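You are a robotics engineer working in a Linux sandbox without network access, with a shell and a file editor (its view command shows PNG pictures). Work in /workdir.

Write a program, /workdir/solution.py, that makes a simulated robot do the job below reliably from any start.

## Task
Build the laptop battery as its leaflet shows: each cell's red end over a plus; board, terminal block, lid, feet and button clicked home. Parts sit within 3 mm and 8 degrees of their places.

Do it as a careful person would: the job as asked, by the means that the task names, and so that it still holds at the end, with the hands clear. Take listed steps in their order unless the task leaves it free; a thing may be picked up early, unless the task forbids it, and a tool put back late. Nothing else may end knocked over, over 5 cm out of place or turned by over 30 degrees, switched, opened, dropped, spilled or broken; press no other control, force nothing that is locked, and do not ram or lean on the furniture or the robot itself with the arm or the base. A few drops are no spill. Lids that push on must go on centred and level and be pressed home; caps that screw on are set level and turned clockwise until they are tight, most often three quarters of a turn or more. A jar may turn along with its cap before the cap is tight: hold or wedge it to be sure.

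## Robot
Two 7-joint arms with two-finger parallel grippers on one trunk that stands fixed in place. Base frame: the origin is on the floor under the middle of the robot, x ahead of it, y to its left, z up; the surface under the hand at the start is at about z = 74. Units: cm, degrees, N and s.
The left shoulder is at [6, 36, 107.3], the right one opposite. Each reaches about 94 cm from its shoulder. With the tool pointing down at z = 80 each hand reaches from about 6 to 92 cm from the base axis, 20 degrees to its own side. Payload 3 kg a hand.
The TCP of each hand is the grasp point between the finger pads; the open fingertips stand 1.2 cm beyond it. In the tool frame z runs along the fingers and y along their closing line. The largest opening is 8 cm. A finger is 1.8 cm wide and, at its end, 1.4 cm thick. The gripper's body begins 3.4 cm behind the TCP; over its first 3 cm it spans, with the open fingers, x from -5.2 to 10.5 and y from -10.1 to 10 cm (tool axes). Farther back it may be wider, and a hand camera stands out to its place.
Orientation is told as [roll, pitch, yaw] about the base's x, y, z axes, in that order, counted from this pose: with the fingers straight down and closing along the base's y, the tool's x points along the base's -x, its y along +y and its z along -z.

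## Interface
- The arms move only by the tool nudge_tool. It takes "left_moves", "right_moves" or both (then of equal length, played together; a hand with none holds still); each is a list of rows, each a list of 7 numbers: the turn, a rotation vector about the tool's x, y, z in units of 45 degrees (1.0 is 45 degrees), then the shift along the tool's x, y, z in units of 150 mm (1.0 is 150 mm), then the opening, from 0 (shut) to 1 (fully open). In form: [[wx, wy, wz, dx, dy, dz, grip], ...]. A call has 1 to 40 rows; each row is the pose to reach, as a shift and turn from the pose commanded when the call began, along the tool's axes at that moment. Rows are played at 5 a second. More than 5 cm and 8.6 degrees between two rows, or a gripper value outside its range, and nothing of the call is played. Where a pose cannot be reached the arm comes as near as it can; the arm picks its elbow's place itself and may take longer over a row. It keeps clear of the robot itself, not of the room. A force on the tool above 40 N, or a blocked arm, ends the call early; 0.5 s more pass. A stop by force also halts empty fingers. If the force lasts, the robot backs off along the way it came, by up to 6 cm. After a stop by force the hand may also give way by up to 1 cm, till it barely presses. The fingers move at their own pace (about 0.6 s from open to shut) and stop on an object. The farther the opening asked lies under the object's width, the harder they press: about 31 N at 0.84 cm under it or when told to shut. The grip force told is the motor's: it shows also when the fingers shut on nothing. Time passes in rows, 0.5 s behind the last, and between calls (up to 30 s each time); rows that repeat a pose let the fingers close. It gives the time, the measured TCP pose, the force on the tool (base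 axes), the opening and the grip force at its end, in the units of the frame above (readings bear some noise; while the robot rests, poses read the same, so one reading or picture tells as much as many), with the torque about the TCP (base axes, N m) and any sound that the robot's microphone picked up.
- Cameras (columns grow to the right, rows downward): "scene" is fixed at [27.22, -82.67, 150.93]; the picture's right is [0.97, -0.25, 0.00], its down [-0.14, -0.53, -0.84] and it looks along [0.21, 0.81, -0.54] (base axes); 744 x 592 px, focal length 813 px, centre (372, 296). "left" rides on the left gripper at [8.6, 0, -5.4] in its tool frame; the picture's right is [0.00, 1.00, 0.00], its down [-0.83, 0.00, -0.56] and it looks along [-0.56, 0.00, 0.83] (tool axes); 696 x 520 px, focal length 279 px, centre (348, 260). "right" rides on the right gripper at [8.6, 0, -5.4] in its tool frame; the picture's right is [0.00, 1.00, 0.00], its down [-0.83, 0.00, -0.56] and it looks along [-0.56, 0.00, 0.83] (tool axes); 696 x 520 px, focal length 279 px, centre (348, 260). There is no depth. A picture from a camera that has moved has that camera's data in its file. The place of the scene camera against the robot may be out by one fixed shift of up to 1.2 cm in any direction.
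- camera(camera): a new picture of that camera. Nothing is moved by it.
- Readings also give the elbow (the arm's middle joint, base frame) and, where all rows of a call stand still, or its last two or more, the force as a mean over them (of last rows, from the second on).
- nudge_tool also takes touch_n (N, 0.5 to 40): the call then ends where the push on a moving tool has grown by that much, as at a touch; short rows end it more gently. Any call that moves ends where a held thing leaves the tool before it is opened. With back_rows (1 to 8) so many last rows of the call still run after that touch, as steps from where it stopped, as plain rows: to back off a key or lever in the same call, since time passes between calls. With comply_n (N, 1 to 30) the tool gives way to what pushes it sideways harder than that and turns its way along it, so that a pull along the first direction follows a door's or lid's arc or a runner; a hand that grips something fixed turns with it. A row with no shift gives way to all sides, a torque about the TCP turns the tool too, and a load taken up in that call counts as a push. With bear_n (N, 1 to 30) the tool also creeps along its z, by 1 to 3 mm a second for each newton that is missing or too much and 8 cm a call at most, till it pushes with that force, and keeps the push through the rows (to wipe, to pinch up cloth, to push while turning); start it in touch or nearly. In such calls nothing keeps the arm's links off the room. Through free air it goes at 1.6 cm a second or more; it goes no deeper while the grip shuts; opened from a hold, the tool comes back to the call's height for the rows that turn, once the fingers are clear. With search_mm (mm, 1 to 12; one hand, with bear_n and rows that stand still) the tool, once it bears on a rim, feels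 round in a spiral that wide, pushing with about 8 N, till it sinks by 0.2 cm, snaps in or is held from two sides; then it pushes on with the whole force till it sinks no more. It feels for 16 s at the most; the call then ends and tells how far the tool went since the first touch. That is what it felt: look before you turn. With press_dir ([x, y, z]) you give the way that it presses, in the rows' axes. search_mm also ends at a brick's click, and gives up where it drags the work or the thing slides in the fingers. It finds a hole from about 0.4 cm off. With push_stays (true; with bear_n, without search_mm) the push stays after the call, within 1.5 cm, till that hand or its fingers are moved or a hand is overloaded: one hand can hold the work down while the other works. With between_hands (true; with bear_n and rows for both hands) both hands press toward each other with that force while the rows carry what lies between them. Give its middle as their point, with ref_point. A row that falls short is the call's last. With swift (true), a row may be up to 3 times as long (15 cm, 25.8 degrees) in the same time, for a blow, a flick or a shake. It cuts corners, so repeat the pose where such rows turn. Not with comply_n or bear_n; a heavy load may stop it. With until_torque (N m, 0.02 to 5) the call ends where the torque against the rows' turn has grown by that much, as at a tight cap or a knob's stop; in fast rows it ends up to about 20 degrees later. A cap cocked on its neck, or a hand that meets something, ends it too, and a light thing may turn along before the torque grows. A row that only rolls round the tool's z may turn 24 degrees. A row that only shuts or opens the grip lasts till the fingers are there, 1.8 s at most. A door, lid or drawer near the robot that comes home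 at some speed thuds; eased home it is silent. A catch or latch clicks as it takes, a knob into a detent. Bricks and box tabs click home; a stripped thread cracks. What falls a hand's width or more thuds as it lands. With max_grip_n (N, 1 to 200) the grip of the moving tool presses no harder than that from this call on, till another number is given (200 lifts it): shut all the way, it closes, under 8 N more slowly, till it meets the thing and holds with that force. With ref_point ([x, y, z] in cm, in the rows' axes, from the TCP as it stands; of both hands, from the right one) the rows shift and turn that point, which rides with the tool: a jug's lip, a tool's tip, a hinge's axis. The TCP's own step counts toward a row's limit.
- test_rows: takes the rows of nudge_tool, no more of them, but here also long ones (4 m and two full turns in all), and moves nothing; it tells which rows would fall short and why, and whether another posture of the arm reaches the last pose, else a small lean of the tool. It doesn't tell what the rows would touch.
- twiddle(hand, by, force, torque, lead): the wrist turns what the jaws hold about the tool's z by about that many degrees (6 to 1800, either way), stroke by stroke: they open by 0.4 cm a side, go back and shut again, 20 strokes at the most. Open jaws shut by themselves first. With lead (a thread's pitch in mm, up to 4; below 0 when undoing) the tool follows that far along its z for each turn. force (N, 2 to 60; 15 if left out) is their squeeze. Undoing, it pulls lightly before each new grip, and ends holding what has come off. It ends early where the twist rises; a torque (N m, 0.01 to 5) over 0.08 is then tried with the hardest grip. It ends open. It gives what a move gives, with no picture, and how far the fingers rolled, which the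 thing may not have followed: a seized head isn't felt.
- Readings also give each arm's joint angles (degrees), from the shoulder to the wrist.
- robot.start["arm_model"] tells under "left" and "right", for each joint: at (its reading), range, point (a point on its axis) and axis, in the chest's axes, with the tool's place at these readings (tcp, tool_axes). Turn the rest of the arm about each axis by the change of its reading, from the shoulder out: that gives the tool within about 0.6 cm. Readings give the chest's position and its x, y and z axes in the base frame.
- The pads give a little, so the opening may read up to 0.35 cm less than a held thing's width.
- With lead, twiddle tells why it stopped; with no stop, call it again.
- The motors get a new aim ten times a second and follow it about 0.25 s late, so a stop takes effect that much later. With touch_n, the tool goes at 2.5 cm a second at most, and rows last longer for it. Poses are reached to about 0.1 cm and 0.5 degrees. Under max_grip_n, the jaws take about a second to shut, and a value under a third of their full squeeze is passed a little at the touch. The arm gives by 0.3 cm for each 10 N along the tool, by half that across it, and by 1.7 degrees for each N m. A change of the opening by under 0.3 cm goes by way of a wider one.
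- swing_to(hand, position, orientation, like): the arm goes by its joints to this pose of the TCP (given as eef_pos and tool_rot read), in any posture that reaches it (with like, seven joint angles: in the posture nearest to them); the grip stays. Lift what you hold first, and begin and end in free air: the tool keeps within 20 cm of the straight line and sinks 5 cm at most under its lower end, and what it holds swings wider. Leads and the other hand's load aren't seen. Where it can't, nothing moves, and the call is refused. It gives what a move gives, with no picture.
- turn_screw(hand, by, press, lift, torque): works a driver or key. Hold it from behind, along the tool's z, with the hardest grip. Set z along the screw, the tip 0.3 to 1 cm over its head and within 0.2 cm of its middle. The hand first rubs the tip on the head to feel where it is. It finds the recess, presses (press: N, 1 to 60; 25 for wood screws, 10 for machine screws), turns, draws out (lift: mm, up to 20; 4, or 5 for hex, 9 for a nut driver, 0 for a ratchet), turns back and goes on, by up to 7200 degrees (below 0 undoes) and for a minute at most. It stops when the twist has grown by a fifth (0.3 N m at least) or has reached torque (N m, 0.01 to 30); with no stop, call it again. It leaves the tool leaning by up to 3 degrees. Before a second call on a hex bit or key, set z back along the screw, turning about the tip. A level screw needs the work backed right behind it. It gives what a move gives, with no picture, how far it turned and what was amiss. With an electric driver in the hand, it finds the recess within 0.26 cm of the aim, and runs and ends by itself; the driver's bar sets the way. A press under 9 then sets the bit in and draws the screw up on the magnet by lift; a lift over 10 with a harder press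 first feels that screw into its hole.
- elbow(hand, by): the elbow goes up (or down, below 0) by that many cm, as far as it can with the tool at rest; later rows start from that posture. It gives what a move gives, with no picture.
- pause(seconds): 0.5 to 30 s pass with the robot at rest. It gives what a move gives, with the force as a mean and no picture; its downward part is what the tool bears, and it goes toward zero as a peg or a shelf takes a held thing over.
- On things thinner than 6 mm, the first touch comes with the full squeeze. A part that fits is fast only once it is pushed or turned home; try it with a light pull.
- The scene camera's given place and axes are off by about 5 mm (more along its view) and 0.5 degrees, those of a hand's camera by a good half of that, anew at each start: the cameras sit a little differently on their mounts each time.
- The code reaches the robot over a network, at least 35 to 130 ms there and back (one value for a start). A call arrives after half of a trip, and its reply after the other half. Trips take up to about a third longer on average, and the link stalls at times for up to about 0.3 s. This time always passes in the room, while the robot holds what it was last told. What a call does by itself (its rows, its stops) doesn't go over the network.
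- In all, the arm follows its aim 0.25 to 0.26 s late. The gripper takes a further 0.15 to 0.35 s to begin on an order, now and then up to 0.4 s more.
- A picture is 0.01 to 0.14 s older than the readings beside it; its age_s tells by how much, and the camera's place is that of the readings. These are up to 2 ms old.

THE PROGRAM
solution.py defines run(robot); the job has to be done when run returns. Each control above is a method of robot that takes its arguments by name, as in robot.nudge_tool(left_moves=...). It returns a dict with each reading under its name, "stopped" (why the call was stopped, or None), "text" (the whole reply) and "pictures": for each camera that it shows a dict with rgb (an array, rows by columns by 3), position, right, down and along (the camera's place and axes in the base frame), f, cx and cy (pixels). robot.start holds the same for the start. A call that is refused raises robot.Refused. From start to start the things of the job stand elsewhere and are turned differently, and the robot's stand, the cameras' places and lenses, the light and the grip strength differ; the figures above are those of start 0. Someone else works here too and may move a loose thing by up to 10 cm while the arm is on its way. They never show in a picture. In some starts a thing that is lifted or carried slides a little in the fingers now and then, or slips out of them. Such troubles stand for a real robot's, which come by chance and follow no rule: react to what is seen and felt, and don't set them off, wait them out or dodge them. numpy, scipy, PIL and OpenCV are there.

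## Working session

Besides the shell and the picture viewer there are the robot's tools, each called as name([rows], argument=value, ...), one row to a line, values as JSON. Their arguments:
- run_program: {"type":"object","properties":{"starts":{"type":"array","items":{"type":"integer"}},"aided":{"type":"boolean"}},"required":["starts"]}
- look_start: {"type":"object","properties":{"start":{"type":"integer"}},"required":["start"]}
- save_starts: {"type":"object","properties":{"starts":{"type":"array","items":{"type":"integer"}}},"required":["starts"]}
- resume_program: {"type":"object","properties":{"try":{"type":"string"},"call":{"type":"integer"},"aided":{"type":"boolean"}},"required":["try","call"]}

Start 0 reads:
time_s: 0.0
left_eef_pos: [44.73, 37.26, 99.93]
left_tool_rot: [0.0, 0.0, 0.0]
left_contact_force: [-0.5, -0.4, -0.7]
left_ft_torque: [-0.05, 0.02, -0.01]
left_width: 7.99
left_finger_force: 0.0
left_joint angles: [-4.4, -22.4, 2.5, 153.5, 1.3, 48.9, -2.9]
left_elbow: [1.93, 34.87, 139.7]
right_eef_pos: [56.52, -2.74, 103.96]
right_tool_rot: [0.0, 0.0, 0.0]
right_contact_force: [-0.4, 0.0, -0.2]
right_ft_torque: [0.02, 0.02, 0.0]
right_width: 7.98
right_finger_force: 0.1
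right_joint angles: [28.2, 11.4, 5.5, 108.6, -1.2, 60.1, 34.2]
right_elbow: [18.24, -28.83, 136.94]
chest position: [0.01, -0.0, 107.31]
chest axes: [[1.0, -0.0002, 0.0], [0.0002, 1.0, 0.0], [0.0, 0.0, 1.0]]
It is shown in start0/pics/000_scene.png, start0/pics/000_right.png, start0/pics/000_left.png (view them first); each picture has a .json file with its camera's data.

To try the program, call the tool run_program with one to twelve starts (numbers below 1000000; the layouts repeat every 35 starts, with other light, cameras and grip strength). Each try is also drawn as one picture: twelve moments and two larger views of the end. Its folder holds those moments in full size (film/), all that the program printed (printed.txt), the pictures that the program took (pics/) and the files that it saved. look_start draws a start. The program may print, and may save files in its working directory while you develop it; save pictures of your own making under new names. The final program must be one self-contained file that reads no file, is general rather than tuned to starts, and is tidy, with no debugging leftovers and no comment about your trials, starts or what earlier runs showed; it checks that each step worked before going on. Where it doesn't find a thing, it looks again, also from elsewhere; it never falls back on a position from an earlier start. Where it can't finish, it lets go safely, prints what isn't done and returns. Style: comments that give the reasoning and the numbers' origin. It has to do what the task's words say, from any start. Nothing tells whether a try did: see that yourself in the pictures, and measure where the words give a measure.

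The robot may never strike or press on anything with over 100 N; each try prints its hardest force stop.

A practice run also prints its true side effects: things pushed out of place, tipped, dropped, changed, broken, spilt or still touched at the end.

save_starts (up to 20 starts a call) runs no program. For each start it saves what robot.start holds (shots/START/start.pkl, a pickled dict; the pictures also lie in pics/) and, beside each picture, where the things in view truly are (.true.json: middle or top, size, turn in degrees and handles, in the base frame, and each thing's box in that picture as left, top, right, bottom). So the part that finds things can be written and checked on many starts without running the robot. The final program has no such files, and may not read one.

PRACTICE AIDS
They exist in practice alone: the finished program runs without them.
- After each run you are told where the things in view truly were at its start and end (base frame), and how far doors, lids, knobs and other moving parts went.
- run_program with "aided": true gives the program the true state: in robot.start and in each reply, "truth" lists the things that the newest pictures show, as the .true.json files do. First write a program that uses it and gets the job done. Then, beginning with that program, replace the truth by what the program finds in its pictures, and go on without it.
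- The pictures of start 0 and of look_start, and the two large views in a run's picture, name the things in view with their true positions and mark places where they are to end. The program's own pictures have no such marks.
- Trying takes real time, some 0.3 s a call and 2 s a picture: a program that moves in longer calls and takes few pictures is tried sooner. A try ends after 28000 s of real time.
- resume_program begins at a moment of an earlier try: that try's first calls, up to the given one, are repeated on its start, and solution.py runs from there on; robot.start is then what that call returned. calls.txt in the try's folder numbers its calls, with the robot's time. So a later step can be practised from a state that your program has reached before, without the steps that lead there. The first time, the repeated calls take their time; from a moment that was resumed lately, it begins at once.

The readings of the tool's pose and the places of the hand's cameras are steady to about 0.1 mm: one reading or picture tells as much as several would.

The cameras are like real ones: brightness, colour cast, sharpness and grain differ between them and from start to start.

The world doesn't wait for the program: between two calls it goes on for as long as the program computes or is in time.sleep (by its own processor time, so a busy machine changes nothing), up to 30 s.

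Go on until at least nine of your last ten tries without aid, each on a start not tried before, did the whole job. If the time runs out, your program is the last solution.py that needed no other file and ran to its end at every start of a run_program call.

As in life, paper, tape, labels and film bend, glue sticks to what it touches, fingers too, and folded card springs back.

```bash
cd /workdir && ls -laR . | head -50 && cat start0/pics/*.json && nproc && python3 -c "import cv2, scipy, numpy; print(cv2.__version__, scipy.__version__, numpy.__version__)"
```

```text
.:
total 16
drwxr-xr-x  4 agent agent 4096 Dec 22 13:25 .
drwxr-xr-x 22 root  root  4096 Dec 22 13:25 ..
drwxr-xr-x  2 agent agent 4096 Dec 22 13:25 pics
drwxr-xr-x  3 agent agent 4096 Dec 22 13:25 start0

./pics:
total 8
drwxr-xr-x 2 agent agent 4096 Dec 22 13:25 .
drwxr-xr-x 4 agent agent 4096 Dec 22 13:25 ..

./start0:
total 12
drwxr-xr-x 3 agent agent 4096 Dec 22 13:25 .
drwxr-xr-x 4 agent agent 4096 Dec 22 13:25 ..
drwxr-xr-x 2 agent agent 4096 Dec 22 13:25 pics

./start0/pics:
total 1524
drwxr-xr-x 2 agent agent   4096 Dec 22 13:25 .
drwxr-xr-x 3 agent agent   4096 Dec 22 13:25 ..
-rw-r--r-- 1 agent agent    192 Jan  1  1970 000_left.json
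-rw-r--r-- 1 agent agent 439002 Jan  1  1970 000_left.png
-rw-r--r-- 1 agent agent    192 Jan  1  1970 000_right.json
-rw-r--r-- 1 agent agent 496037 Jan  1  1970 000_right.png
-rw-r--r-- 1 agent agent    194 Jan  1  1970 000_scene.json
-rw-r--r-- 1 agent agent 596415 Jan  1  1970 000_scene.png
{"position": [36.13, 37.19, 105.38], "right": [-0.0003, 1.0, 0.001], "down": [0.8268, -0.0002, 0.5626], "along": [0.5626, 0.001, -0.8268], "f": 279.2, "cx": 348.0, "cy": 260.0, "age_s": 0.044}{"position": [47.84, -2.78, 109.42], "right": [-0.0001, 1.0, 0.0013], "down": [0.827, -0.0006, 0.5622], "along": [0.5622, 0.0011, -0.827], "f": 279.2, "cx": 348.0, "cy": 260.0, "age_s": 0.036}{"position": [27.22, -82.67, 150.93], "right": [0.9687, -0.248, 0.0], "down": [-0.135, -0.5271, -0.839], "along": [0.2081, 0.8128, -0.5442], "f": 813.3, "cx": 372.0, "cy": 296.0, "age_s": 0.035}2
4.12.0 1.16.1 2.3.5
```

View /workdir/start0/pics/000_scene.png

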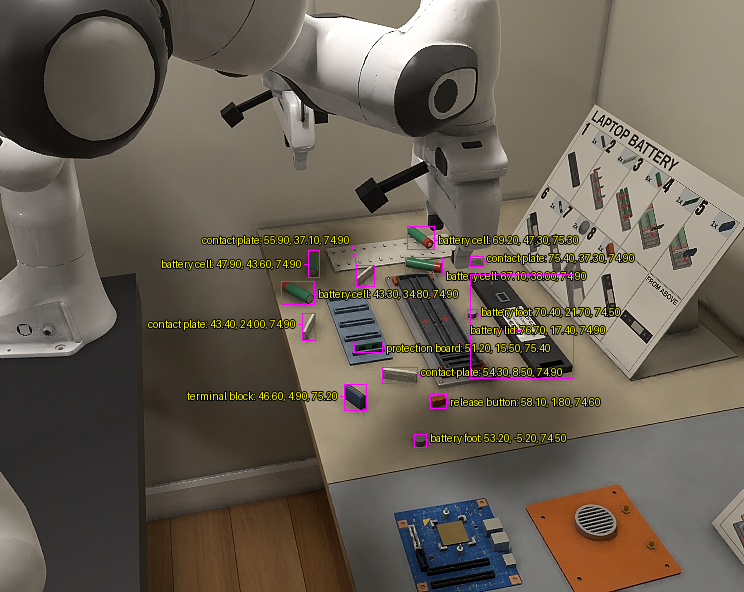

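View /workdir/start0/pics/000_right.png

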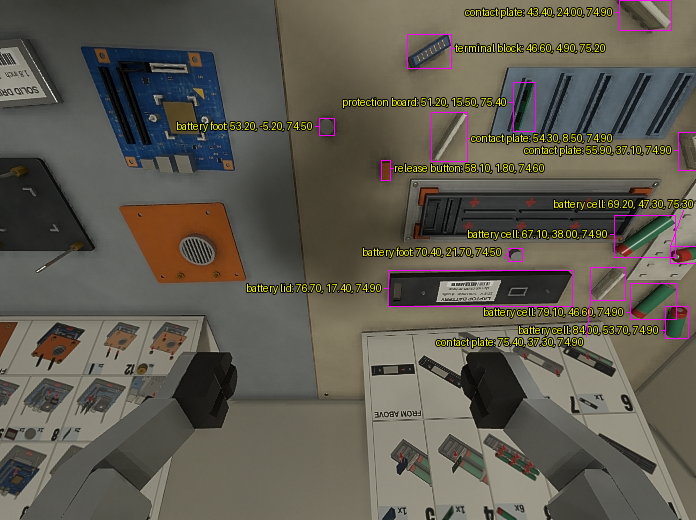

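View /workdir/start0/pics/000_left.png

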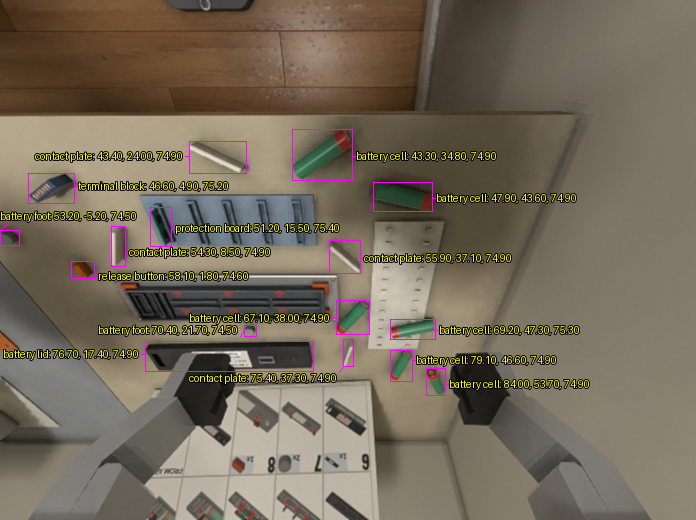

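save_starts(starts=[0,1,2,3,4,5,6,7,8,9,10,11,12,13,14,15,16,17,18,19])

```text
shots/0: start.pkl, pics/000_scene.true.json, pics/000_right.true.json, pics/000_left.true.json
shots/1: start.pkl, pics/000_scene.true.json, pics/000_right.true.json, pics/000_left.true.json
shots/2: start.pkl, pics/000_scene.true.json, pics/000_right.true.json, pics/000_left.true.json
shots/3: start.pkl, pics/000_scene.true.json, pics/000_right.true.json, pics/000_left.true.json
shots/4: start.pkl, pics/000_scene.true.json, pics/000_right.true.json, pics/000_left.true.json
shots/5: start.pkl, pics/000_scene.true.json, pics/000_right.true.json, pics/000_left.true.json
shots/6: start.pkl, pics/000_scene.true.json, pics/000_right.true.json, pics/000_left.true.json
shots/7: start.pkl, pics/000_scene.true.json, pics/000_right.true.json, pics/000_left.true.json
shots/8: start.pkl, pics/000_scene.true.json, pics/000_right.true.json, pics/000_left.true.json
shots/9: start.pkl, pics/000_scene.true.json, pics/000_right.true.json, pics/000_left.true.json
shots/10: start.pkl, pics/000_scene.true.json, pics/000_right.true.json, pics/000_left.true.json
shots/11: start.pkl, pics/000_scene.true.json, pics/000_right.true.json, pics/000_left.true.json
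shots/12: start.pkl, pics/000_scene.true.json, pics/000_right.true.json, pics/000_left.true.json
shots/13: start.pkl, pics/000_scene.true.json, pics/000_right.true.json, pics/000_left.true.json
shots/14: start.pkl, pics/000_scene.true.json, pics/000_right.true.json, pics/000_left.true.json
shots/15: start.pkl, pics/000_scene.true.json, pics/000_right.true.json, pics/000_left.true.json
shots/16: start.pkl, pics/000_scene.true.json, pics/000_right.true.json, pics/000_left.true.json
shots/17: start.pkl, pics/000_scene.true.json, pics/000_right.true.json, pics/000_left.true.json
shots/18: start.pkl, pics/000_scene.true.json, pics/000_right.true.json, pics/000_left.true.json
shots/19: start.pkl, pics/000_scene.true.json, pics/000_right.true.json, pics/000_left.true.json
```

look_start(start=1)

```text
time_s: 0.0
left_eef_pos: [42.78, 44.23, 100.41]
left_tool_rot: [0.0, 0.0, 0.0]
left_contact_force: [0.6, -0.1, -1.1]
left_ft_torque: [-0.02, 0.01, 0.01]
left_width: 7.98
left_finger_force: 0.2
left_joint angles: [-14.4, -25.0, 1.8, 154.9, 1.0, 50.1, -13.4]
left_elbow: [0.33, 34.31, 139.46]
right_eef_pos: [40.91, -3.8, 106.17]
right_tool_rot: [0.0, 0.0, 0.0]
right_contact_force: [-0.1, 0.6, -0.1]
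right_ft_torque: [0.0, 0.0, 0.0]
right_width: 8.01
right_finger_force: 0.1
right_joint angles: [36.8, -11.8, 5.7, 133.3, 1.4, 58.5, 41.7]
right_elbow: [6.96, -34.35, 140.04]
chest position: [-0.0, 0.03, 107.29]
chest axes: [[1.0, 0.0, 0.0], [0.0, 1.0, 0.0], [0.0, 0.0, 1.0]]
pictures: runs/002_start1/pics/000_scene.png, runs/002_start1/pics/000_right.png, runs/002_start1/pics/000_left.png
```

```bash
cd /workdir && ls -R shots/0 runs; cat shots/0/pics/000_left.true.json; echo; cat shots/0/pics/000_right.true.json; echo; cat shots/0/pics/000_scene.true.json; python3 -c "
import pickle
d=pickle.load(open('shots/0/start.pkl','rb'))
for k,v in d.items():
    if k=='pictures':
        for c,p in v.items(): print(c,{a:(b if a!='rgb' else b.shape) for a,b in p.items()})
    else: print(k,v)
"
```

```text
runs:
002_start1

runs/002_start1:
pics

runs/002_start1/pics:
000_left.json
000_left.png
000_right.json
000_right.png
000_scene.json
000_scene.png

shots/0:
pics
start.pkl

shots/0/pics:
000_left.json
000_left.png
000_left.true.json
000_right.json
000_right.png
000_right.true.json
000_scene.json
000_scene.png
000_scene.true.json
{"time_s": 0.0, "things": [{"name": "battery cell", "centre": [47.9, 43.6, 74.9], "size": [6.5, 1.8, 1.8], "yaw": 77.0, "tilt": 0, "foot_top_z": [74.0, 75.8], "box": [373, 182, 432, 211]}, {"name": "battery cell", "centre": [79.1, 46.6, 74.9], "size": [6.5, 1.8, 1.8], "yaw": -14.0, "tilt": 0, "foot_top_z": [74.0, 75.8], "box": [390, 350, 412, 381]}, {"name": "battery cell", "centre": [67.1, 38.0, 74.9], "size": [6.5, 1.8, 1.8], "yaw": -34.0, "tilt": 0, "foot_top_z": [74.0, 75.8], "box": [336, 300, 369, 334]}, {"name": "battery cell", "centre": [43.3, 34.8, 74.9], "size": [6.5, 1.8, 1.8], "yaw": 123.0, "tilt": 0, "foot_top_z": [74.0, 75.8], "box": [292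, 129, 352, 180]}, {"name": "battery cell", "centre": [84.0, 53.7, 74.9], "size": [6.5, 1.8, 1.8], "yaw": -155.0, "tilt": 0, "foot_top_z": [74.0, 75.8], "box": [426, 368, 445, 395]}, {"name": "battery cell", "centre": [69.2, 47.3, 75.3], "size": [6.5, 1.8, 1.8], "yaw": -73.0, "tilt": 14, "foot_top_z": [74.2, 76.4], "box": [390, 319, 435, 339]}, {"name": "contact plate", "centre": [55.9, 37.1, 74.9], "size": [0.5, 5.2, 1.9], "yaw": -46.0, "tilt": 0, "foot_top_z": [74.0, 75.9], "box": [329, 240, 360, 273]}, {"name": "contact plate", "centre": [75.4, 37.3, 74.9], "size": [0.5, 5.2, 1.9], "yaw": -103.0, "tilt": 0, "foot_top_z": [74.0, 75.9], "box": [343, 339, 353, 366]}, {"name": "contact plate", "centre": [43.4, 24.0, 74.9], "size": [0.5, 5.2, 1.9], "yaw": 152.0, "tilt": 0, "foot_top_z": [74.0, 75.9], "box": [189, 141, 246, 173]}, {"name": "contact plate", "centre": [54.3, 8.5, 74.9], "size": [0.5, 5.2, 1.9], "yaw": -115.0, "tilt": 0, "foot_top_z": [74.0, 75.9], "box": [111, 226, 125, 266]}, {"name": "protection board", "centre": [51.2, 15.5, 75.4], "size": [0.4, 4.4, 1.8], "yaw": -90.0, "tilt": 0, "foot_top_z": [74.5, 76.3], "box": [150, 207, 171, 246]}, {"name": "terminal block", "centre": [46.6, 4.9, 75.2], "size": [1.0, 3.6, 2.4], "yaw": -151.0, "tilt": 0, "foot_top_z": [74.0, 76.4], "box": [28, 173, 74, 203]}, {"name": "battery lid", "centre": [76.7, 17.4, 74.9], "size": [27.2, 5.8, 1.8], "yaw": -89.0, "tilt": 0, "foot_top_z": [74.0, 75.8], "box": [145, 341, 313, 371]}, {"name": "battery foot", "centre": [70.4, 21.7, 74.5], "size": [1.6, 1.6, 1.0], "yaw": -115.0, "tilt": 0, "foot_top_z": [74.0, 75.0], "box": [244, 325, 256, 336]}, {"name": "battery foot", "centre": [53.2, -5.2, 74.5], "size": [1.6, 1.6, 1.0], "yaw": 62.0, "tilt": 0, "foot_top_z": [74.0, 75.0], "box": [0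, 230, 19, 245]}, {"name": "release button", "centre": [58.1, 1.8, 74.6], "size": [2.0, 1.0, 1.3], "yaw": -174.0, "tilt": 0, "foot_top_z": [74.0, 75.3], "box": [71, 261, 94, 278]}]}
{"time_s": 0.0, "things": [{"name": "battery cell", "centre": [47.9, 43.6, 74.9], "size": [6.5, 1.8, 1.8], "yaw": 77.0, "tilt": 0, "foot_top_z": [74.0, 75.8]}, {"name": "battery cell", "centre": [79.1, 46.6, 74.9], "size": [6.5, 1.8, 1.8], "yaw": -14.0, "tilt": 0, "foot_top_z": [74.0, 75.8], "box": [630, 283, 676, 319]}, {"name": "battery cell", "centre": [67.1, 38.0, 74.9], "size": [6.5, 1.8, 1.8], "yaw": -34.0, "tilt": 0, "foot_top_z": [74.0, 75.8], "box": [614, 215, 675, 257]}, {"name": "battery cell", "centre": [43.3, 34.8, 74.9], "size": [6.5, 1.8, 1.8], "yaw": 123.0, "tilt": 0, "foot_top_z": [74.0, 75.8]}, {"name": "battery cell", "centre": [84.0, 53.7, 74.9], "size": [6.5, 1.8, 1.8], "yaw": -155.0, "tilt": 0, "foot_top_z": [74.0, 75.8], "box": [665, 306, 688, 338]}, {"name": "battery cell", "centre": [69.2, 47.3, 75.3], "size": [6.5, 1.8, 1.8], "yaw": -73.0, "tilt": 14, "foot_top_z": [74.2, 76.4], "box": [670, 246, 696, 263]}, {"name": "contact plate", "centre": [55.9, 37.1, 74.9], "size": [0.5, 5.2, 1.9], "yaw": -46.0, "tilt": 0, "foot_top_z": [74.0, 75.9], "box": [678, 132, 696, 170]}, {"name": "contact plate", "centre": [75.4, 37.3, 74.9], "size": [0.5, 5.2, 1.9], "yaw": -103.0, "tilt": 0, "foot_top_z": [74.0, 75.9], "box": [590, 267, 625, 300]}, {"name": "contact plate", "centre": [43.4, 24.0, 74.9], "size": [0.5, 5.2, 1.9], "yaw": 152.0, "tilt": 0, "foot_top_z": [74.0, 75.9], "box": [619, 0, 671, 30]}, {"name": "contact plate", "centre": [54.3, 8.5, 74.9], "size": [0.5, 5.2, 1.9], "yaw": -115.0, "tilt": 0, "foot_top_z": [74.0, 75.9], "box": [431, 112, 467, 161]}, {"name": "protection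 board", "centre": [51.2, 15.5, 75.4], "size": [0.4, 4.4, 1.8], "yaw": -90.0, "tilt": 0, "foot_top_z": [74.5, 76.3], "box": [513, 82, 535, 131]}, {"name": "terminal block", "centre": [46.6, 4.9, 75.2], "size": [1.0, 3.6, 2.4], "yaw": -151.0, "tilt": 0, "foot_top_z": [74.0, 76.4], "box": [407, 34, 451, 68]}, {"name": "battery lid", "centre": [76.7, 17.4, 74.9], "size": [27.2, 5.8, 1.8], "yaw": -89.0, "tilt": 0, "foot_top_z": [74.0, 75.8], "box": [388, 270, 572, 306]}, {"name": "battery foot", "centre": [70.4, 21.7, 74.5], "size": [1.6, 1.6, 1.0], "yaw": -115.0, "tilt": 0, "foot_top_z": [74.0, 75.0], "box": [508, 248, 522, 261]}, {"name": "battery foot", "centre": [53.2, -5.2, 74.5], "size": [1.6, 1.6, 1.0], "yaw": 62.0, "tilt": 0, "foot_top_z": [74.0, 75.0], "box": [319, 118, 334, 135]}, {"name": "release button", "centre": [58.1, 1.8, 74.6], "size": [2.0, 1.0, 1.3], "yaw": -174.0, "tilt": 0, "foot_top_z": [74.0, 75.3], "box": [381, 160, 390, 180]}]}
{"time_s": 0.0, "things": [{"name": "battery cell", "centre": [47.9, 43.6, 74.9], "size": [6.5, 1.8, 1.8], "yaw": 77.0, "tilt": 0, "foot_top_z": [74.0, 75.8], "box": [308, 250, 319, 277]}, {"name": "battery cell", "centre": [79.1, 46.6, 74.9], "size": [6.5, 1.8, 1.8], "yaw": -14.0, "tilt": 0, "foot_top_z": [74.0, 75.8]}, {"name": "battery cell", "centre": [67.1, 38.0, 74.9], "size": [6.5, 1.8, 1.8], "yaw": -34.0, "tilt": 0, "foot_top_z": [74.0, 75.8], "box": [405, 257, 442, 273]}, {"name": "battery cell", "centre": [43.3, 34.8, 74.9], "size": [6.5, 1.8, 1.8], "yaw": 123.0, "tilt": 0, "foot_top_z": [74.0, 75.8], "box": [281, 281, 314, 304]}, {"name": "battery cell", "centre": [84.0, 53.7, 74.9], "size": [6.5, 1.8, 1.8], "yaw": -155.0, "tilt": 0, "foot_top_z": [74.0, 75.8]}, {"name": "battery cell", "centre": [69.2, 47.3, 75.3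], "size": [6.5, 1.8, 1.8], "yaw": -73.0, "tilt": 14, "foot_top_z": [74.2, 76.4], "box": [407, 226, 434, 249]}, {"name": "contact plate", "centre": [55.9, 37.1, 74.9], "size": [0.5, 5.2, 1.9], "yaw": -46.0, "tilt": 0, "foot_top_z": [74.0, 75.9], "box": [356, 265, 374, 286]}, {"name": "contact plate", "centre": [75.4, 37.3, 74.9], "size": [0.5, 5.2, 1.9], "yaw": -103.0, "tilt": 0, "foot_top_z": [74.0, 75.9], "box": [470, 256, 483, 266]}, {"name": "contact plate", "centre": [43.4, 24.0, 74.9], "size": [0.5, 5.2, 1.9], "yaw": 152.0, "tilt": 0, "foot_top_z": [74.0, 75.9], "box": [302, 313, 315, 340]}, {"name": "contact plate", "centre": [54.3, 8.5, 74.9], "size": [0.5, 5.2, 1.9], "yaw": -115.0, "tilt": 0, "foot_top_z": [74.0, 75.9], "box": [382, 367, 417, 383]}, {"name": "protection board", "centre": [51.2, 15.5, 75.4], "size": [0.4, 4.4, 1.8], "yaw": -90.0, "tilt": 0, "foot_top_z": [74.5, 76.3], "box": [354, 341, 382, 352]}, {"name": "terminal block", "centre": [46.6, 4.9, 75.2], "size": [1.0, 3.6, 2.4], "yaw": -151.0, "tilt": 0, "foot_top_z": [74.0, 76.4], "box": [344, 384, 366, 410]}, {"name": "battery lid", "centre": [76.7, 17.4, 74.9], "size": [27.2, 5.8, 1.8], "yaw": -89.0, "tilt": 0, "foot_top_z": [74.0, 75.8], "box": [470, 274, 573, 378]}, {"name": "battery foot", "centre": [70.4, 21.7, 74.5], "size": [1.6, 1.6, 1.0], "yaw": -115.0, "tilt": 0, "foot_top_z": [74.0, 75.0], "box": [467, 309, 477, 319]}, {"name": "battery foot", "centre": [53.2, -5.2, 74.5], "size": [1.6, 1.6, 1.0], "yaw": 62.0, "tilt": 0, "foot_top_z": [74.0, 75.0], "box": [414, 434, 426, 447]}, {"name": "release button", "centre": [58.1, 1.8, 74.6], "size": [2.0, 1.0, 1.3], "yaw": -174.0, "tilt": 0, "foot_top_z": [74.0, 75.3], "box": [430, 394, 446, 408]}]}stopped None
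text time_s: 0.0
left_eef_pos: [44.73, 37.26, 99.93]
left_tool_rot: [0.0, 0.0, 0.0]
left_contact_force: [-0.5, -0.4, -0.7]
left_ft_torque: [-0.05, 0.02, -0.01]
left_width: 7.99
left_finger_force: 0.0
left_joint angles: [-4.4, -22.4, 2.5, 153.5, 1.3, 48.9, -2.9]
left_elbow: [1.93, 34.87, 139.7]
right_eef_pos: [56.52, -2.74, 103.96]
right_tool_rot: [0.0, 0.0, 0.0]
right_contact_force: [-0.4, 0.0, -0.2]
right_ft_torque: [0.02, 0.02, 0.0]
right_width: 7.98
right_finger_force: 0.1
right_joint angles: [28.2, 11.4, 5.5, 108.6, -1.2, 60.1, 34.2]
right_elbow: [18.24, -28.83, 136.94]
chest position: [0.01, -0.0, 107.31]
chest axes: [[1.0, -0.0002, 0.0], [0.0002, 1.0, 0.0], [0.0, 0.0, 1.0]]
time_s 0.0
left_eef_pos [44.73, 37.26, 99.93]
left_tool_rot [0.0, 0.0, 0.0]
left_contact_force [-0.5, -0.4, -0.7]
left_ft_torque [-0.05, 0.02, -0.01]
left_width 7.99
left_finger_force 0.0
left_joint angles [-4.4, -22.4, 2.5, 153.5, 1.3, 48.9, -2.9]
left_elbow [1.93, 34.87, 139.7]
right_eef_pos [56.52, -2.74, 103.96]
right_tool_rot [0.0, 0.0, 0.0]
right_contact_force [-0.4, 0.0, -0.2]
right_ft_torque [0.02, 0.02, 0.0]
right_width 7.98
right_finger_force 0.1
right_joint angles [28.2, 11.4, 5.5, 108.6, -1.2, 60.1, 34.2]
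right_elbow [18.24, -28.83, 136.94]
chest position [0.01, -0.0, 107.31]
chest axes [[1.0, -0.0002, 0.0], [0.0002, 1.0, 0.0], [0.0, 0.0, 1.0]]
scene {'position': array([ 27.22, -82.67, 150.93]), 'right': array([ 0.9687, -0.248 ,  0.    ]), 'down': array([-0.135 , -0.5271, -0.839 ]), 'along': array([ 0.2081,  0.8128, -0.5442]), 'f': 813.3, 'cx': 372.0, 'cy': 296.0, 'age_s': 0.035, 'rgb': (592, 744, 3)}
right {'position': array([ 47.84,  -2.78, 109.42]), 'right': array([-1.0e-04,  1.0e+00,  1.3e-03]), 'down': array([ 8.270e-01, -6.000e-04,  5.622e-01]), 'along': array([ 0.5622,  0.0011, -0.827 ]), 'f': 279.2, 'cx': 348.0, 'cy': 260.0, 'age_s': 0.036, 'rgb': (520, 696, 3)}
left {'position': array([ 36.13,  37.19, 105.38]), 'right': array([-3.e-04,  1.e+00,  1.e-03]), 'down': array([ 8.268e-01, -2.000e-04,  5.626e-01]), 'along': array([ 0.5626,  0.001 , -0.8268]), 'f': 279.2, 'cx': 348.0, 'cy': 260.0, 'age_s': 0.044, 'rgb': (520, 696, 3)}
arm_model {'left': {'at': [-4.36, -22.44, 2.52, 153.53, 1.28, 48.9, -2.88], 'range': [[-164.0, 164.0], [-99.0, 99.0], [-164.0, 164.0], [6.0, 174.0], [-164.0, 164.0], [-33.0, 179.0], [-209.0, 119.0]], 'point': [[6.0, 36.0, 0.0], [6.0, 36.0, 0.0], [-6.03, 35.08, 29.21], [1.59, 35.3, 32.35], [35.92, 36.84, 13.33], [35.92, 36.84, 13.33], [44.71, 37.28, 2.63]], 'axis': [[0.0, 0.0, -1.0], [-0.076, 0.9971, 0.0], [0.3807, 0.029, -0.9243], [-0.0355, 0.9992, 0.0168], [-0.7526, -0.0377, 0.6573], [-0.0501, 0.9987, -0.0001], [-0.0001, 0.0, 1.0]], 'slides': [False, False, False, False, False, False, False], 'tcp': [44.71, 37.28, -7.37], 'tool_axes': [[-1.0, 0.0001, -0.0001], [0.0001, 1.0, 0.0], [0.0001, 0.0, -1.0]]}, 'right': {'at': [28.22, 11.39, 5.47, 108.57, -1.25, 60.1, 34.22], 'range': [[-164.0, 164.0], [-99.0, 99.0], [-164.0, 164.0], [6.0, 174.0], [-164.0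, 164.0], [-33.0, 179.0], [-209.0, 119.0]], 'point': [[6.0, -36.0, 0.0], [6.0, -36.0, 0.0], [11.5, -33.05, 30.98], [18.22, -28.55, 29.36], [49.25, -7.67, 17.36], [49.25, -7.67, 17.36], [56.53, -2.72, 6.66]], 'axis': [[0.0, 0.0, 1.0], [-0.4729, 0.8811, 0.0], [0.174, 0.0934, 0.9803], [-0.5531, 0.8329, 0.0188], [0.7169, 0.4874, -0.4985], [-0.5622, 0.827, 0.0], [0.0, 0.0, -1.0]], 'slides': [False, False, False, False, False, False, False], 'tcp': [56.53, -2.72, -3.34], 'tool_axes': [[-1.0, 0.0003, 0.0], [0.0003, 1.0, 0.0], [0.0, 0.0, -1.0]]}}
```

View /workdir/runs/002_start1/pics/000_scene.png

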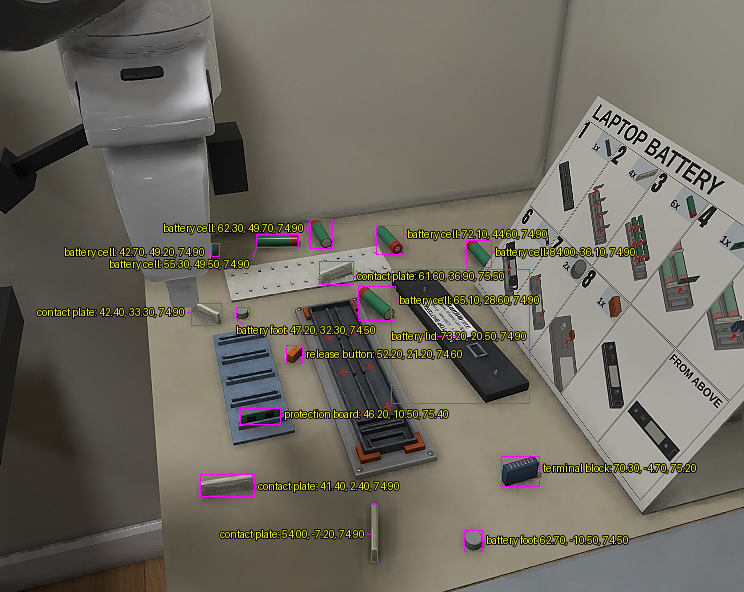

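View /workdir/runs/002_start1/pics/000_left.png

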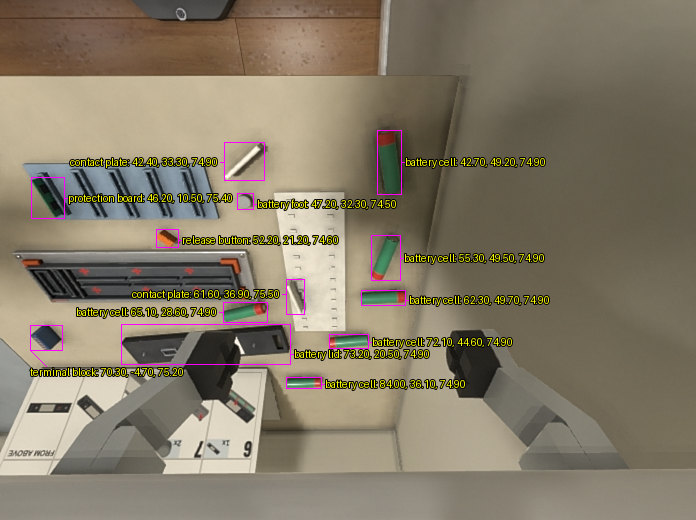

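View /workdir/runs/002_start1/pics/000_right.png

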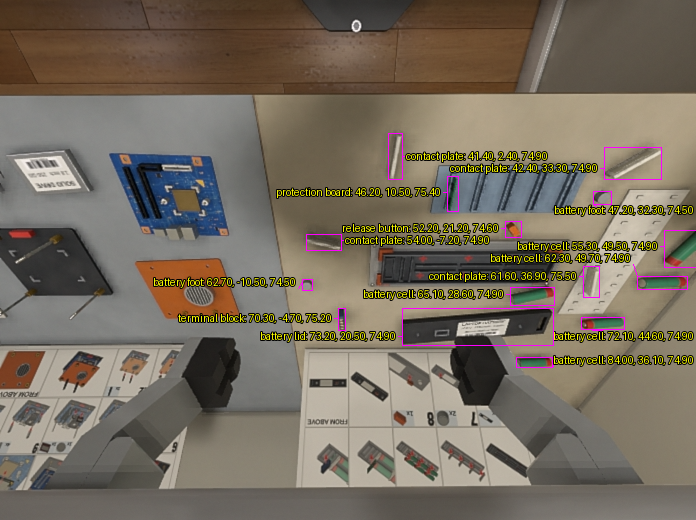

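save_starts(starts=[20,21,22,23,24,25,26,27,28,29,30,31,32,33,34])

```text
shots/20: start.pkl, pics/000_scene.true.json, pics/000_right.true.json, pics/000_left.true.json
shots/21: start.pkl, pics/000_scene.true.json, pics/000_right.true.json, pics/000_left.true.json
shots/22: start.pkl, pics/000_scene.true.json, pics/000_right.true.json, pics/000_left.true.json
shots/23: start.pkl, pics/000_scene.true.json, pics/000_right.true.json, pics/000_left.true.json
shots/24: start.pkl, pics/000_scene.true.json, pics/000_right.true.json, pics/000_left.true.json
shots/25: start.pkl, pics/000_scene.true.json, pics/000_right.true.json, pics/000_left.true.json
shots/26: start.pkl, pics/000_scene.true.json, pics/000_right.true.json, pics/000_left.true.json
shots/27: start.pkl, pics/000_scene.true.json, pics/000_right.true.json, pics/000_left.true.json
shots/28: start.pkl, pics/000_scene.true.json, pics/000_right.true.json, pics/000_left.true.json
shots/29: start.pkl, pics/000_scene.true.json, pics/000_right.true.json, pics/000_left.true.json
shots/30: start.pkl, pics/000_scene.true.json, pics/000_right.true.json, pics/000_left.true.json
shots/31: start.pkl, pics/000_scene.true.json, pics/000_right.true.json, pics/000_left.true.json
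shots/32: start.pkl, pics/000_scene.true.json, pics/000_right.true.json, pics/000_left.true.json
shots/33: start.pkl, pics/000_scene.true.json, pics/000_right.true.json, pics/000_left.true.json
shots/34: start.pkl, pics/000_scene.true.json, pics/000_right.true.json, pics/000_left.true.json
```

```bash
cd /workdir && mkdir -p dev out && cat > dev/montage.py <<'E'
import sys, cv2, numpy as np
def montage(ims, cols, scale=1.0):
    ims=[cv2.resize(i,None,fx=scale,fy=scale,interpolation=cv2.INTER_AREA if scale<1 else cv2.INTER_CUBIC) for i in ims]
    h=max(i.shape[0] for i in ims); w=max(i.shape[1] for i in ims)
    rows=(len(ims)+cols-1)//cols
    M=np.zeros((rows*h,cols*w,3),np.uint8)
    for k,i in enumerate(ims):
        if i.ndim==2: i=cv2.cvtColor(i,cv2.COLOR_GRAY2BGR)
        M[k//cols*h:k//cols*h+i.shape[0],k%cols*w:k%cols*w+i.shape[1]]=i
    return M
if __name__=='__main__':
    out=sys.argv[1]; cols=int(sys.argv[2]); sc=float(sys.argv[3])
    cv2.imwrite(out,montage([cv2.imread(f) for f in sys.argv[4:]],cols,sc))
E
python3 dev/montage.py out/m0.png 3 0.85 shots/{2,3,4,5,6,7}/pics/000_scene.png
python3 dev/montage.py out/m1.png 3 0.85 shots/{8,9,10,11,12,13}/pics/000_scene.png
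```

```text
(no output)
```

View /workdir/out/m0.png

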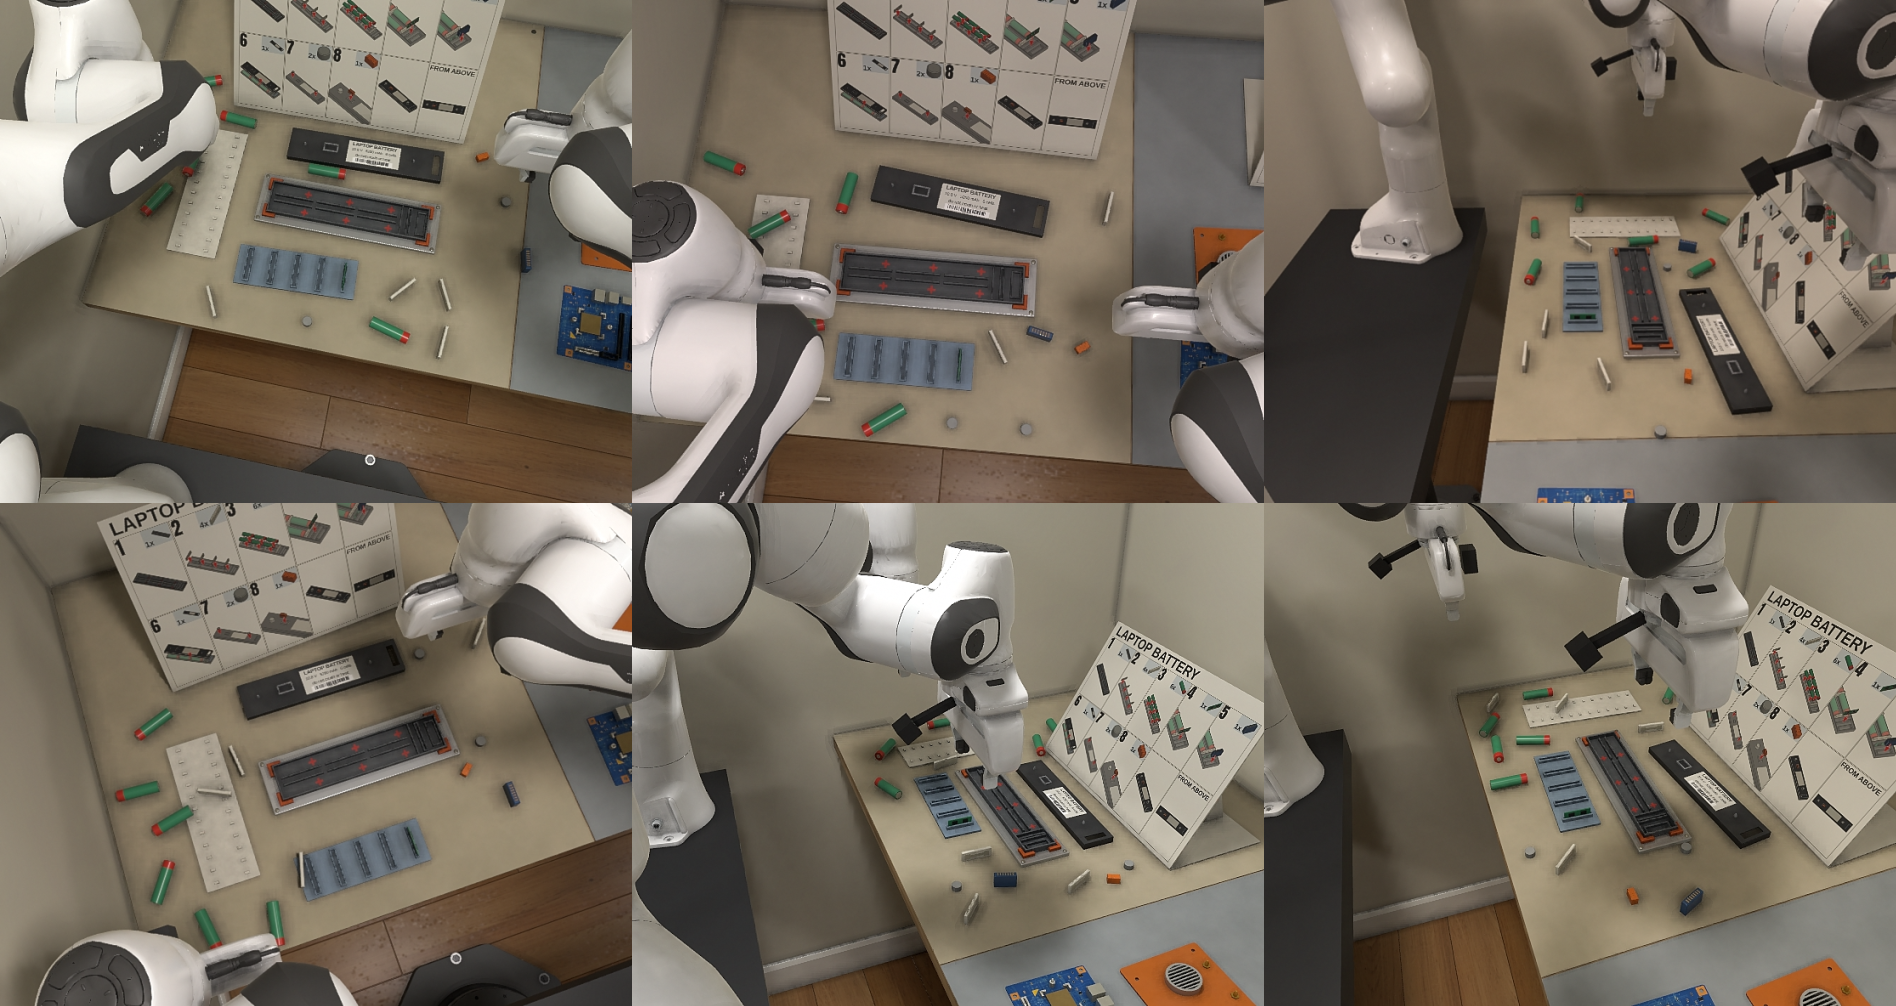

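View /workdir/out/m1.png

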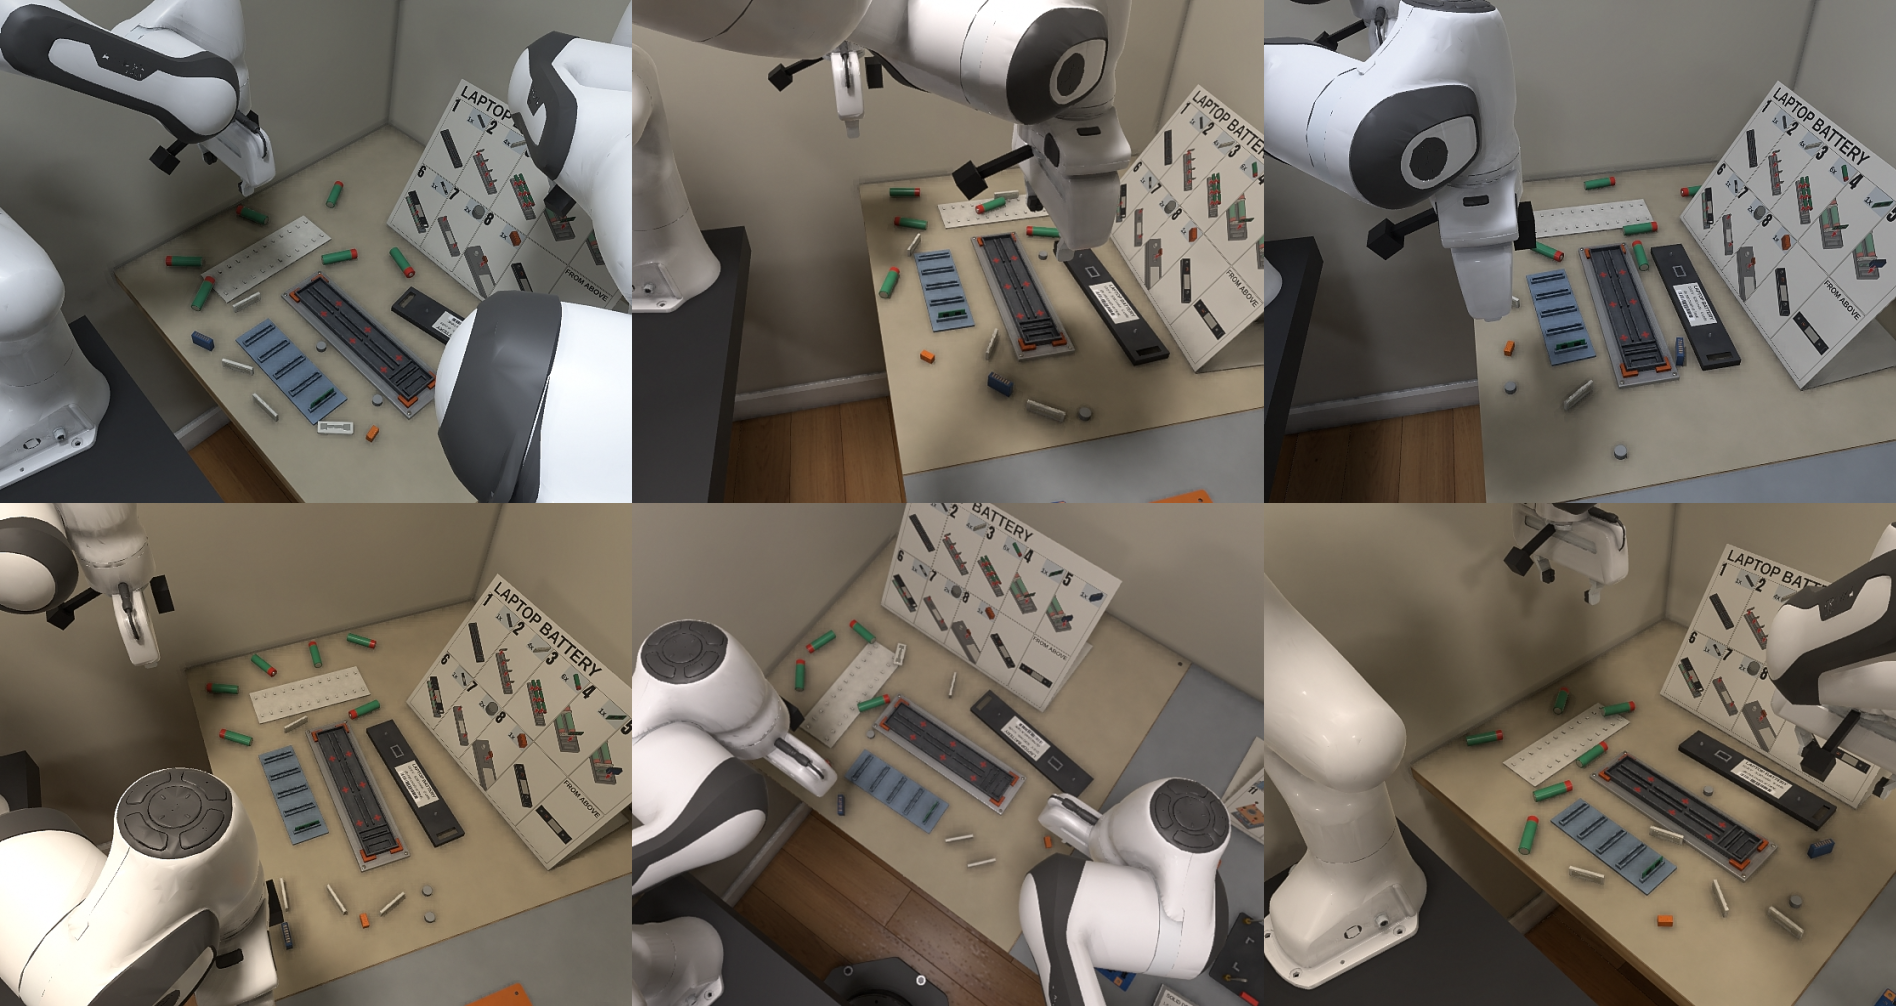

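```bash
cd /workdir && cat > dev/stats.py <<'E'
import json, pickle, numpy as np
def truth(s):
    seen={}
    for c in ['left','right','scene']:
        for t in json.load(open(f'shots/{s}/pics/000_{c}.true.json'))['things']:
            seen[(t['name'],tuple(t.get('centre',t.get('top',[]))))]=t
    return list(seen.values())
if __name__=='__main__':
    from collections import defaultdict
    A=defaultdict(list)
    for s in range(35):
        T=truth(s)
        d=pickle.load(open(f'shots/{s}/start.pkl','rb'))
        odd=[(t['name'].split()[-1],t['centre'][2],t['tilt']) for t in T if t['name']!='protection board' and (t['tilt']>0 or t['foot_top_z'][0]>74.05)]
        b=[t for t in T if t['name']=='protection board']
        l=[t for t in T if t['name']=='battery lid']
        print(s,len(T),'board',[(t['centre'],t['yaw']) for t in b],'lid',[(t['centre'][:2],t['yaw']) for t in l],odd)
        for t in T: A[t['name']].append(t['centre'])
    for k,v in A.items():
        v=np.array(v); print(k,len(v),v.min(0),v.max(0))
E
python3 dev/stats.py
```

```text
0 16 board [([51.2, 15.5, 75.4], -90.0)] lid [([76.7, 17.4], -89.0)] [('cell', 75.3, 14)]
1 16 board [([46.2, 10.5, 75.4], -90.0)] lid [([73.2, 20.5], 96.0)] [('plate', 75.5, 4)]
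2 16 board [([47.1, 14.0, 75.4], -87.0)] lid [([70.0, 14.5], -89.0)] [('cell', 75.3, 0), ('cell', 74.9, 87)]
3 16 board [([56.2, 10.5, 75.4], -90.0)] lid [([81.6, 12.4], -98.0)] [('cell', 75.1, 5), ('cell', 75.4, 2)]
4 16 board [([38.0, 8.3, 75.4], -91.0)] lid [([60.1, 2.7], 95.0)] []
5 16 board [([43.5, 12.4, 75.4], -90.0)] lid [([73.5, 16.8], -90.0)] [('cell', 75.2, 5), ('plate', 75.3, 0), ('plate', 75.4, 0)]
6 16 board [([53.6, 13.6, 75.4], -92.0)] lid [([74.1, 14.1], -90.0)] [('cell', 74.9, 54), ('cell', 74.9, 24)]
7 16 board [([52.6, 10.0, 75.4], -93.0)] lid [([75.8, 9.9], -83.0)] [('plate', 75.5, 5)]
8 16 board [([36.2, 10.5, 75.4], -90.0)] lid [([61.9, 3.5], 99.0)] [('cell', 75.1, 5), ('plate', 74.2, 90)]
9 16 board [([51.2, 15.5, 75.4], -90.0)] lid [([77.9, 14.6], -86.0)] [('cell', 75.3, 68), ('plate', 75.3, 0)]
10 16 board [([58.8, 13.1, 75.4], -86.0)] lid [([79.9, 19.5], -90.0)] []
11 16 board [([63.0, 15.6, 75.4], -88.0)] lid [([84.7, 18.9], -85.0)] []
12 16 board [([51.8, 16.1, 75.4], -88.0)] lid [([74.4, 8.3], 82.0)] [('cell', 74.9, 111), ('cell', 75.1, 29), ('cell', 75.1, 4), ('plate', 74.7, 100)]
13 16 board [([36.2, 10.5, 75.4], -90.0)] lid [([63.3, 11.1], -90.0)] [('cell', 75.3, 7)]
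14 16 board [([51.5, 16.2, 75.4], -96.0)] lid [([76.9, 24.6], 99.0)] [('cell', 75.2, 44), ('cell', 75.5, 2), ('cell', 75.2, 6)]
15 16 board [([52.7, 15.3, 75.4], -86.0)] lid [([74.3, 25.7], -89.0)] [('cell', 75.3, 0), ('cell', 75.4, 11)]
16 16 board [([47.6, 20.8, 75.4], -95.0)] lid [([69.8, 27.1], -92.0)] [('cell', 74.9, 135), ('cell', 75.2, 6), ('cell', 75.2, 5)]
17 16 board [([39.0, 28.7, 75.4], -90.0)] lid [([59.5, 33.5], 79.0)] [('cell', 75.1, 5), ('cell', 75.2, 6), ('cell', 75.2, 6), ('plate', 74.6, 94)]
18 16 board [([41.2, 15.5, 75.4], -90.0)] lid [([65.7, 7.5], 81.0)] [('cell', 74.9, 134), ('plate', 75.2, 6), ('plate', 75.3, 8)]
19 16 board [([34.8, 14.2, 75.4], -94.0)] lid [([60.1, 25.0], -92.0)] [('cell', 75.2, 6), ('cell', 74.9, 123), ('cell', 75.1, 5), ('plate', 75.2, 7)]
20 16 board [([46.4, 7.9, 75.4], -91.0)] lid [([69.2, 12.9], -94.0)] [('cell', 75.3, 25), ('cell', 75.3, 7), ('plate', 75.2, 7)]
21 16 board [([61.2, 10.5, 75.4], -90.0)] lid [([87.4, 12.9], 93.0)] [('cell', 74.9, 22), ('cell', 75.3, 0), ('cell', 75.3, 0), ('plate', 74.5, 109)]
22 16 board [([50.4, 9.5, 75.4], -88.0)] lid [([78.0, 19.5], -100.0)] [('cell', 75.2, 6), ('plate', 75.5, 6)]
23 16 board [([58.9, 9.7, 75.4], -83.0)] lid [([82.5, 8.6], 90.0)] [('cell', 75.3, 26), ('plate', 75.3, 0)]
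24 16 board [([59.0, 11.2, 75.4], -86.0)] lid [([82.2, 11.5], -85.0)] [('cell', 75.3, 67)]
25 16 board [([51.2, 9.2, 75.4], -95.0)] lid [([76.8, 14.8], -84.0)] [('cell', 74.9, 113), ('plate', 74.6, 94)]
26 16 board [([46.2, 10.5, 75.4], -90.0)] lid [([73.2, 14.1], -92.0)] [('cell', 75.2, 5), ('cell', 75.2, 6), ('cell', 75.3, 7)]
27 16 board [([58.1, 8.9, 75.4], -89.0)] lid [([80.4, 13.3], -82.0)] [('cell', 74.9, 80), ('cell', 75.4, 3)]
28 16 board [([46.2, 10.5, 75.4], -90.0)] lid [([69.5, 8.6], -83.0)] [('cell', 75.3, 41)]
29 16 board [([51.7, 13.7, 75.4], -93.0)] lid [([77.1, 21.3], 85.0)] [('cell', 75.4, 9), ('cell', 75.3, 22), ('plate', 75.2, 5)]
30 16 board [([36.2, 10.5, 75.4], -90.0)] lid [([60.3, 12.9], -89.0)] [('cell', 75.3, 0), ('cell', 75.3, 27)]
31 16 board [([58.6, 20.0, 75.4], -85.0)] lid [([79.9, 24.5], -90.0)] [('cell', 75.3, 0), ('plate', 74.7, 91)]
32 16 board [([56.2, 10.5, 75.4], -90.0)] lid [([78.7, 18.3], -86.0)] [('cell', 75.4, 2)]
33 16 board [([49.5, 15.7, 75.4], -95.0)] lid [([75.6, 20.4], -89.0)] []
34 16 board [([50.9, 14.5, 75.4], -98.0)] lid [([77.7, 17.2], -88.0)] [('cell', 75.3, 21), ('cell', 74.9, 23), ('plate', 74.2, 90)]
battery cell 210 [28.2  5.3 74.9] [91.5 71.8 75.5]
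contact plate 140 [ 28.7 -10.7  74.2] [87.  59.8 75.5]
protection board 35 [34.8  7.9 75.4] [63.  28.7 75.4]
terminal block 35 [ 28.4 -14.9  75.2] [81.4 32.3 75.2]
battery lid 35 [59.5  2.7 74.9] [87.4 33.5 74.9]
battery foot 70 [ 32.9 -14.1  74.5] [80.1 35.1 74.5]
release button 35 [ 30.2 -10.3  74.6] [73.7 41.4 74.6]
```

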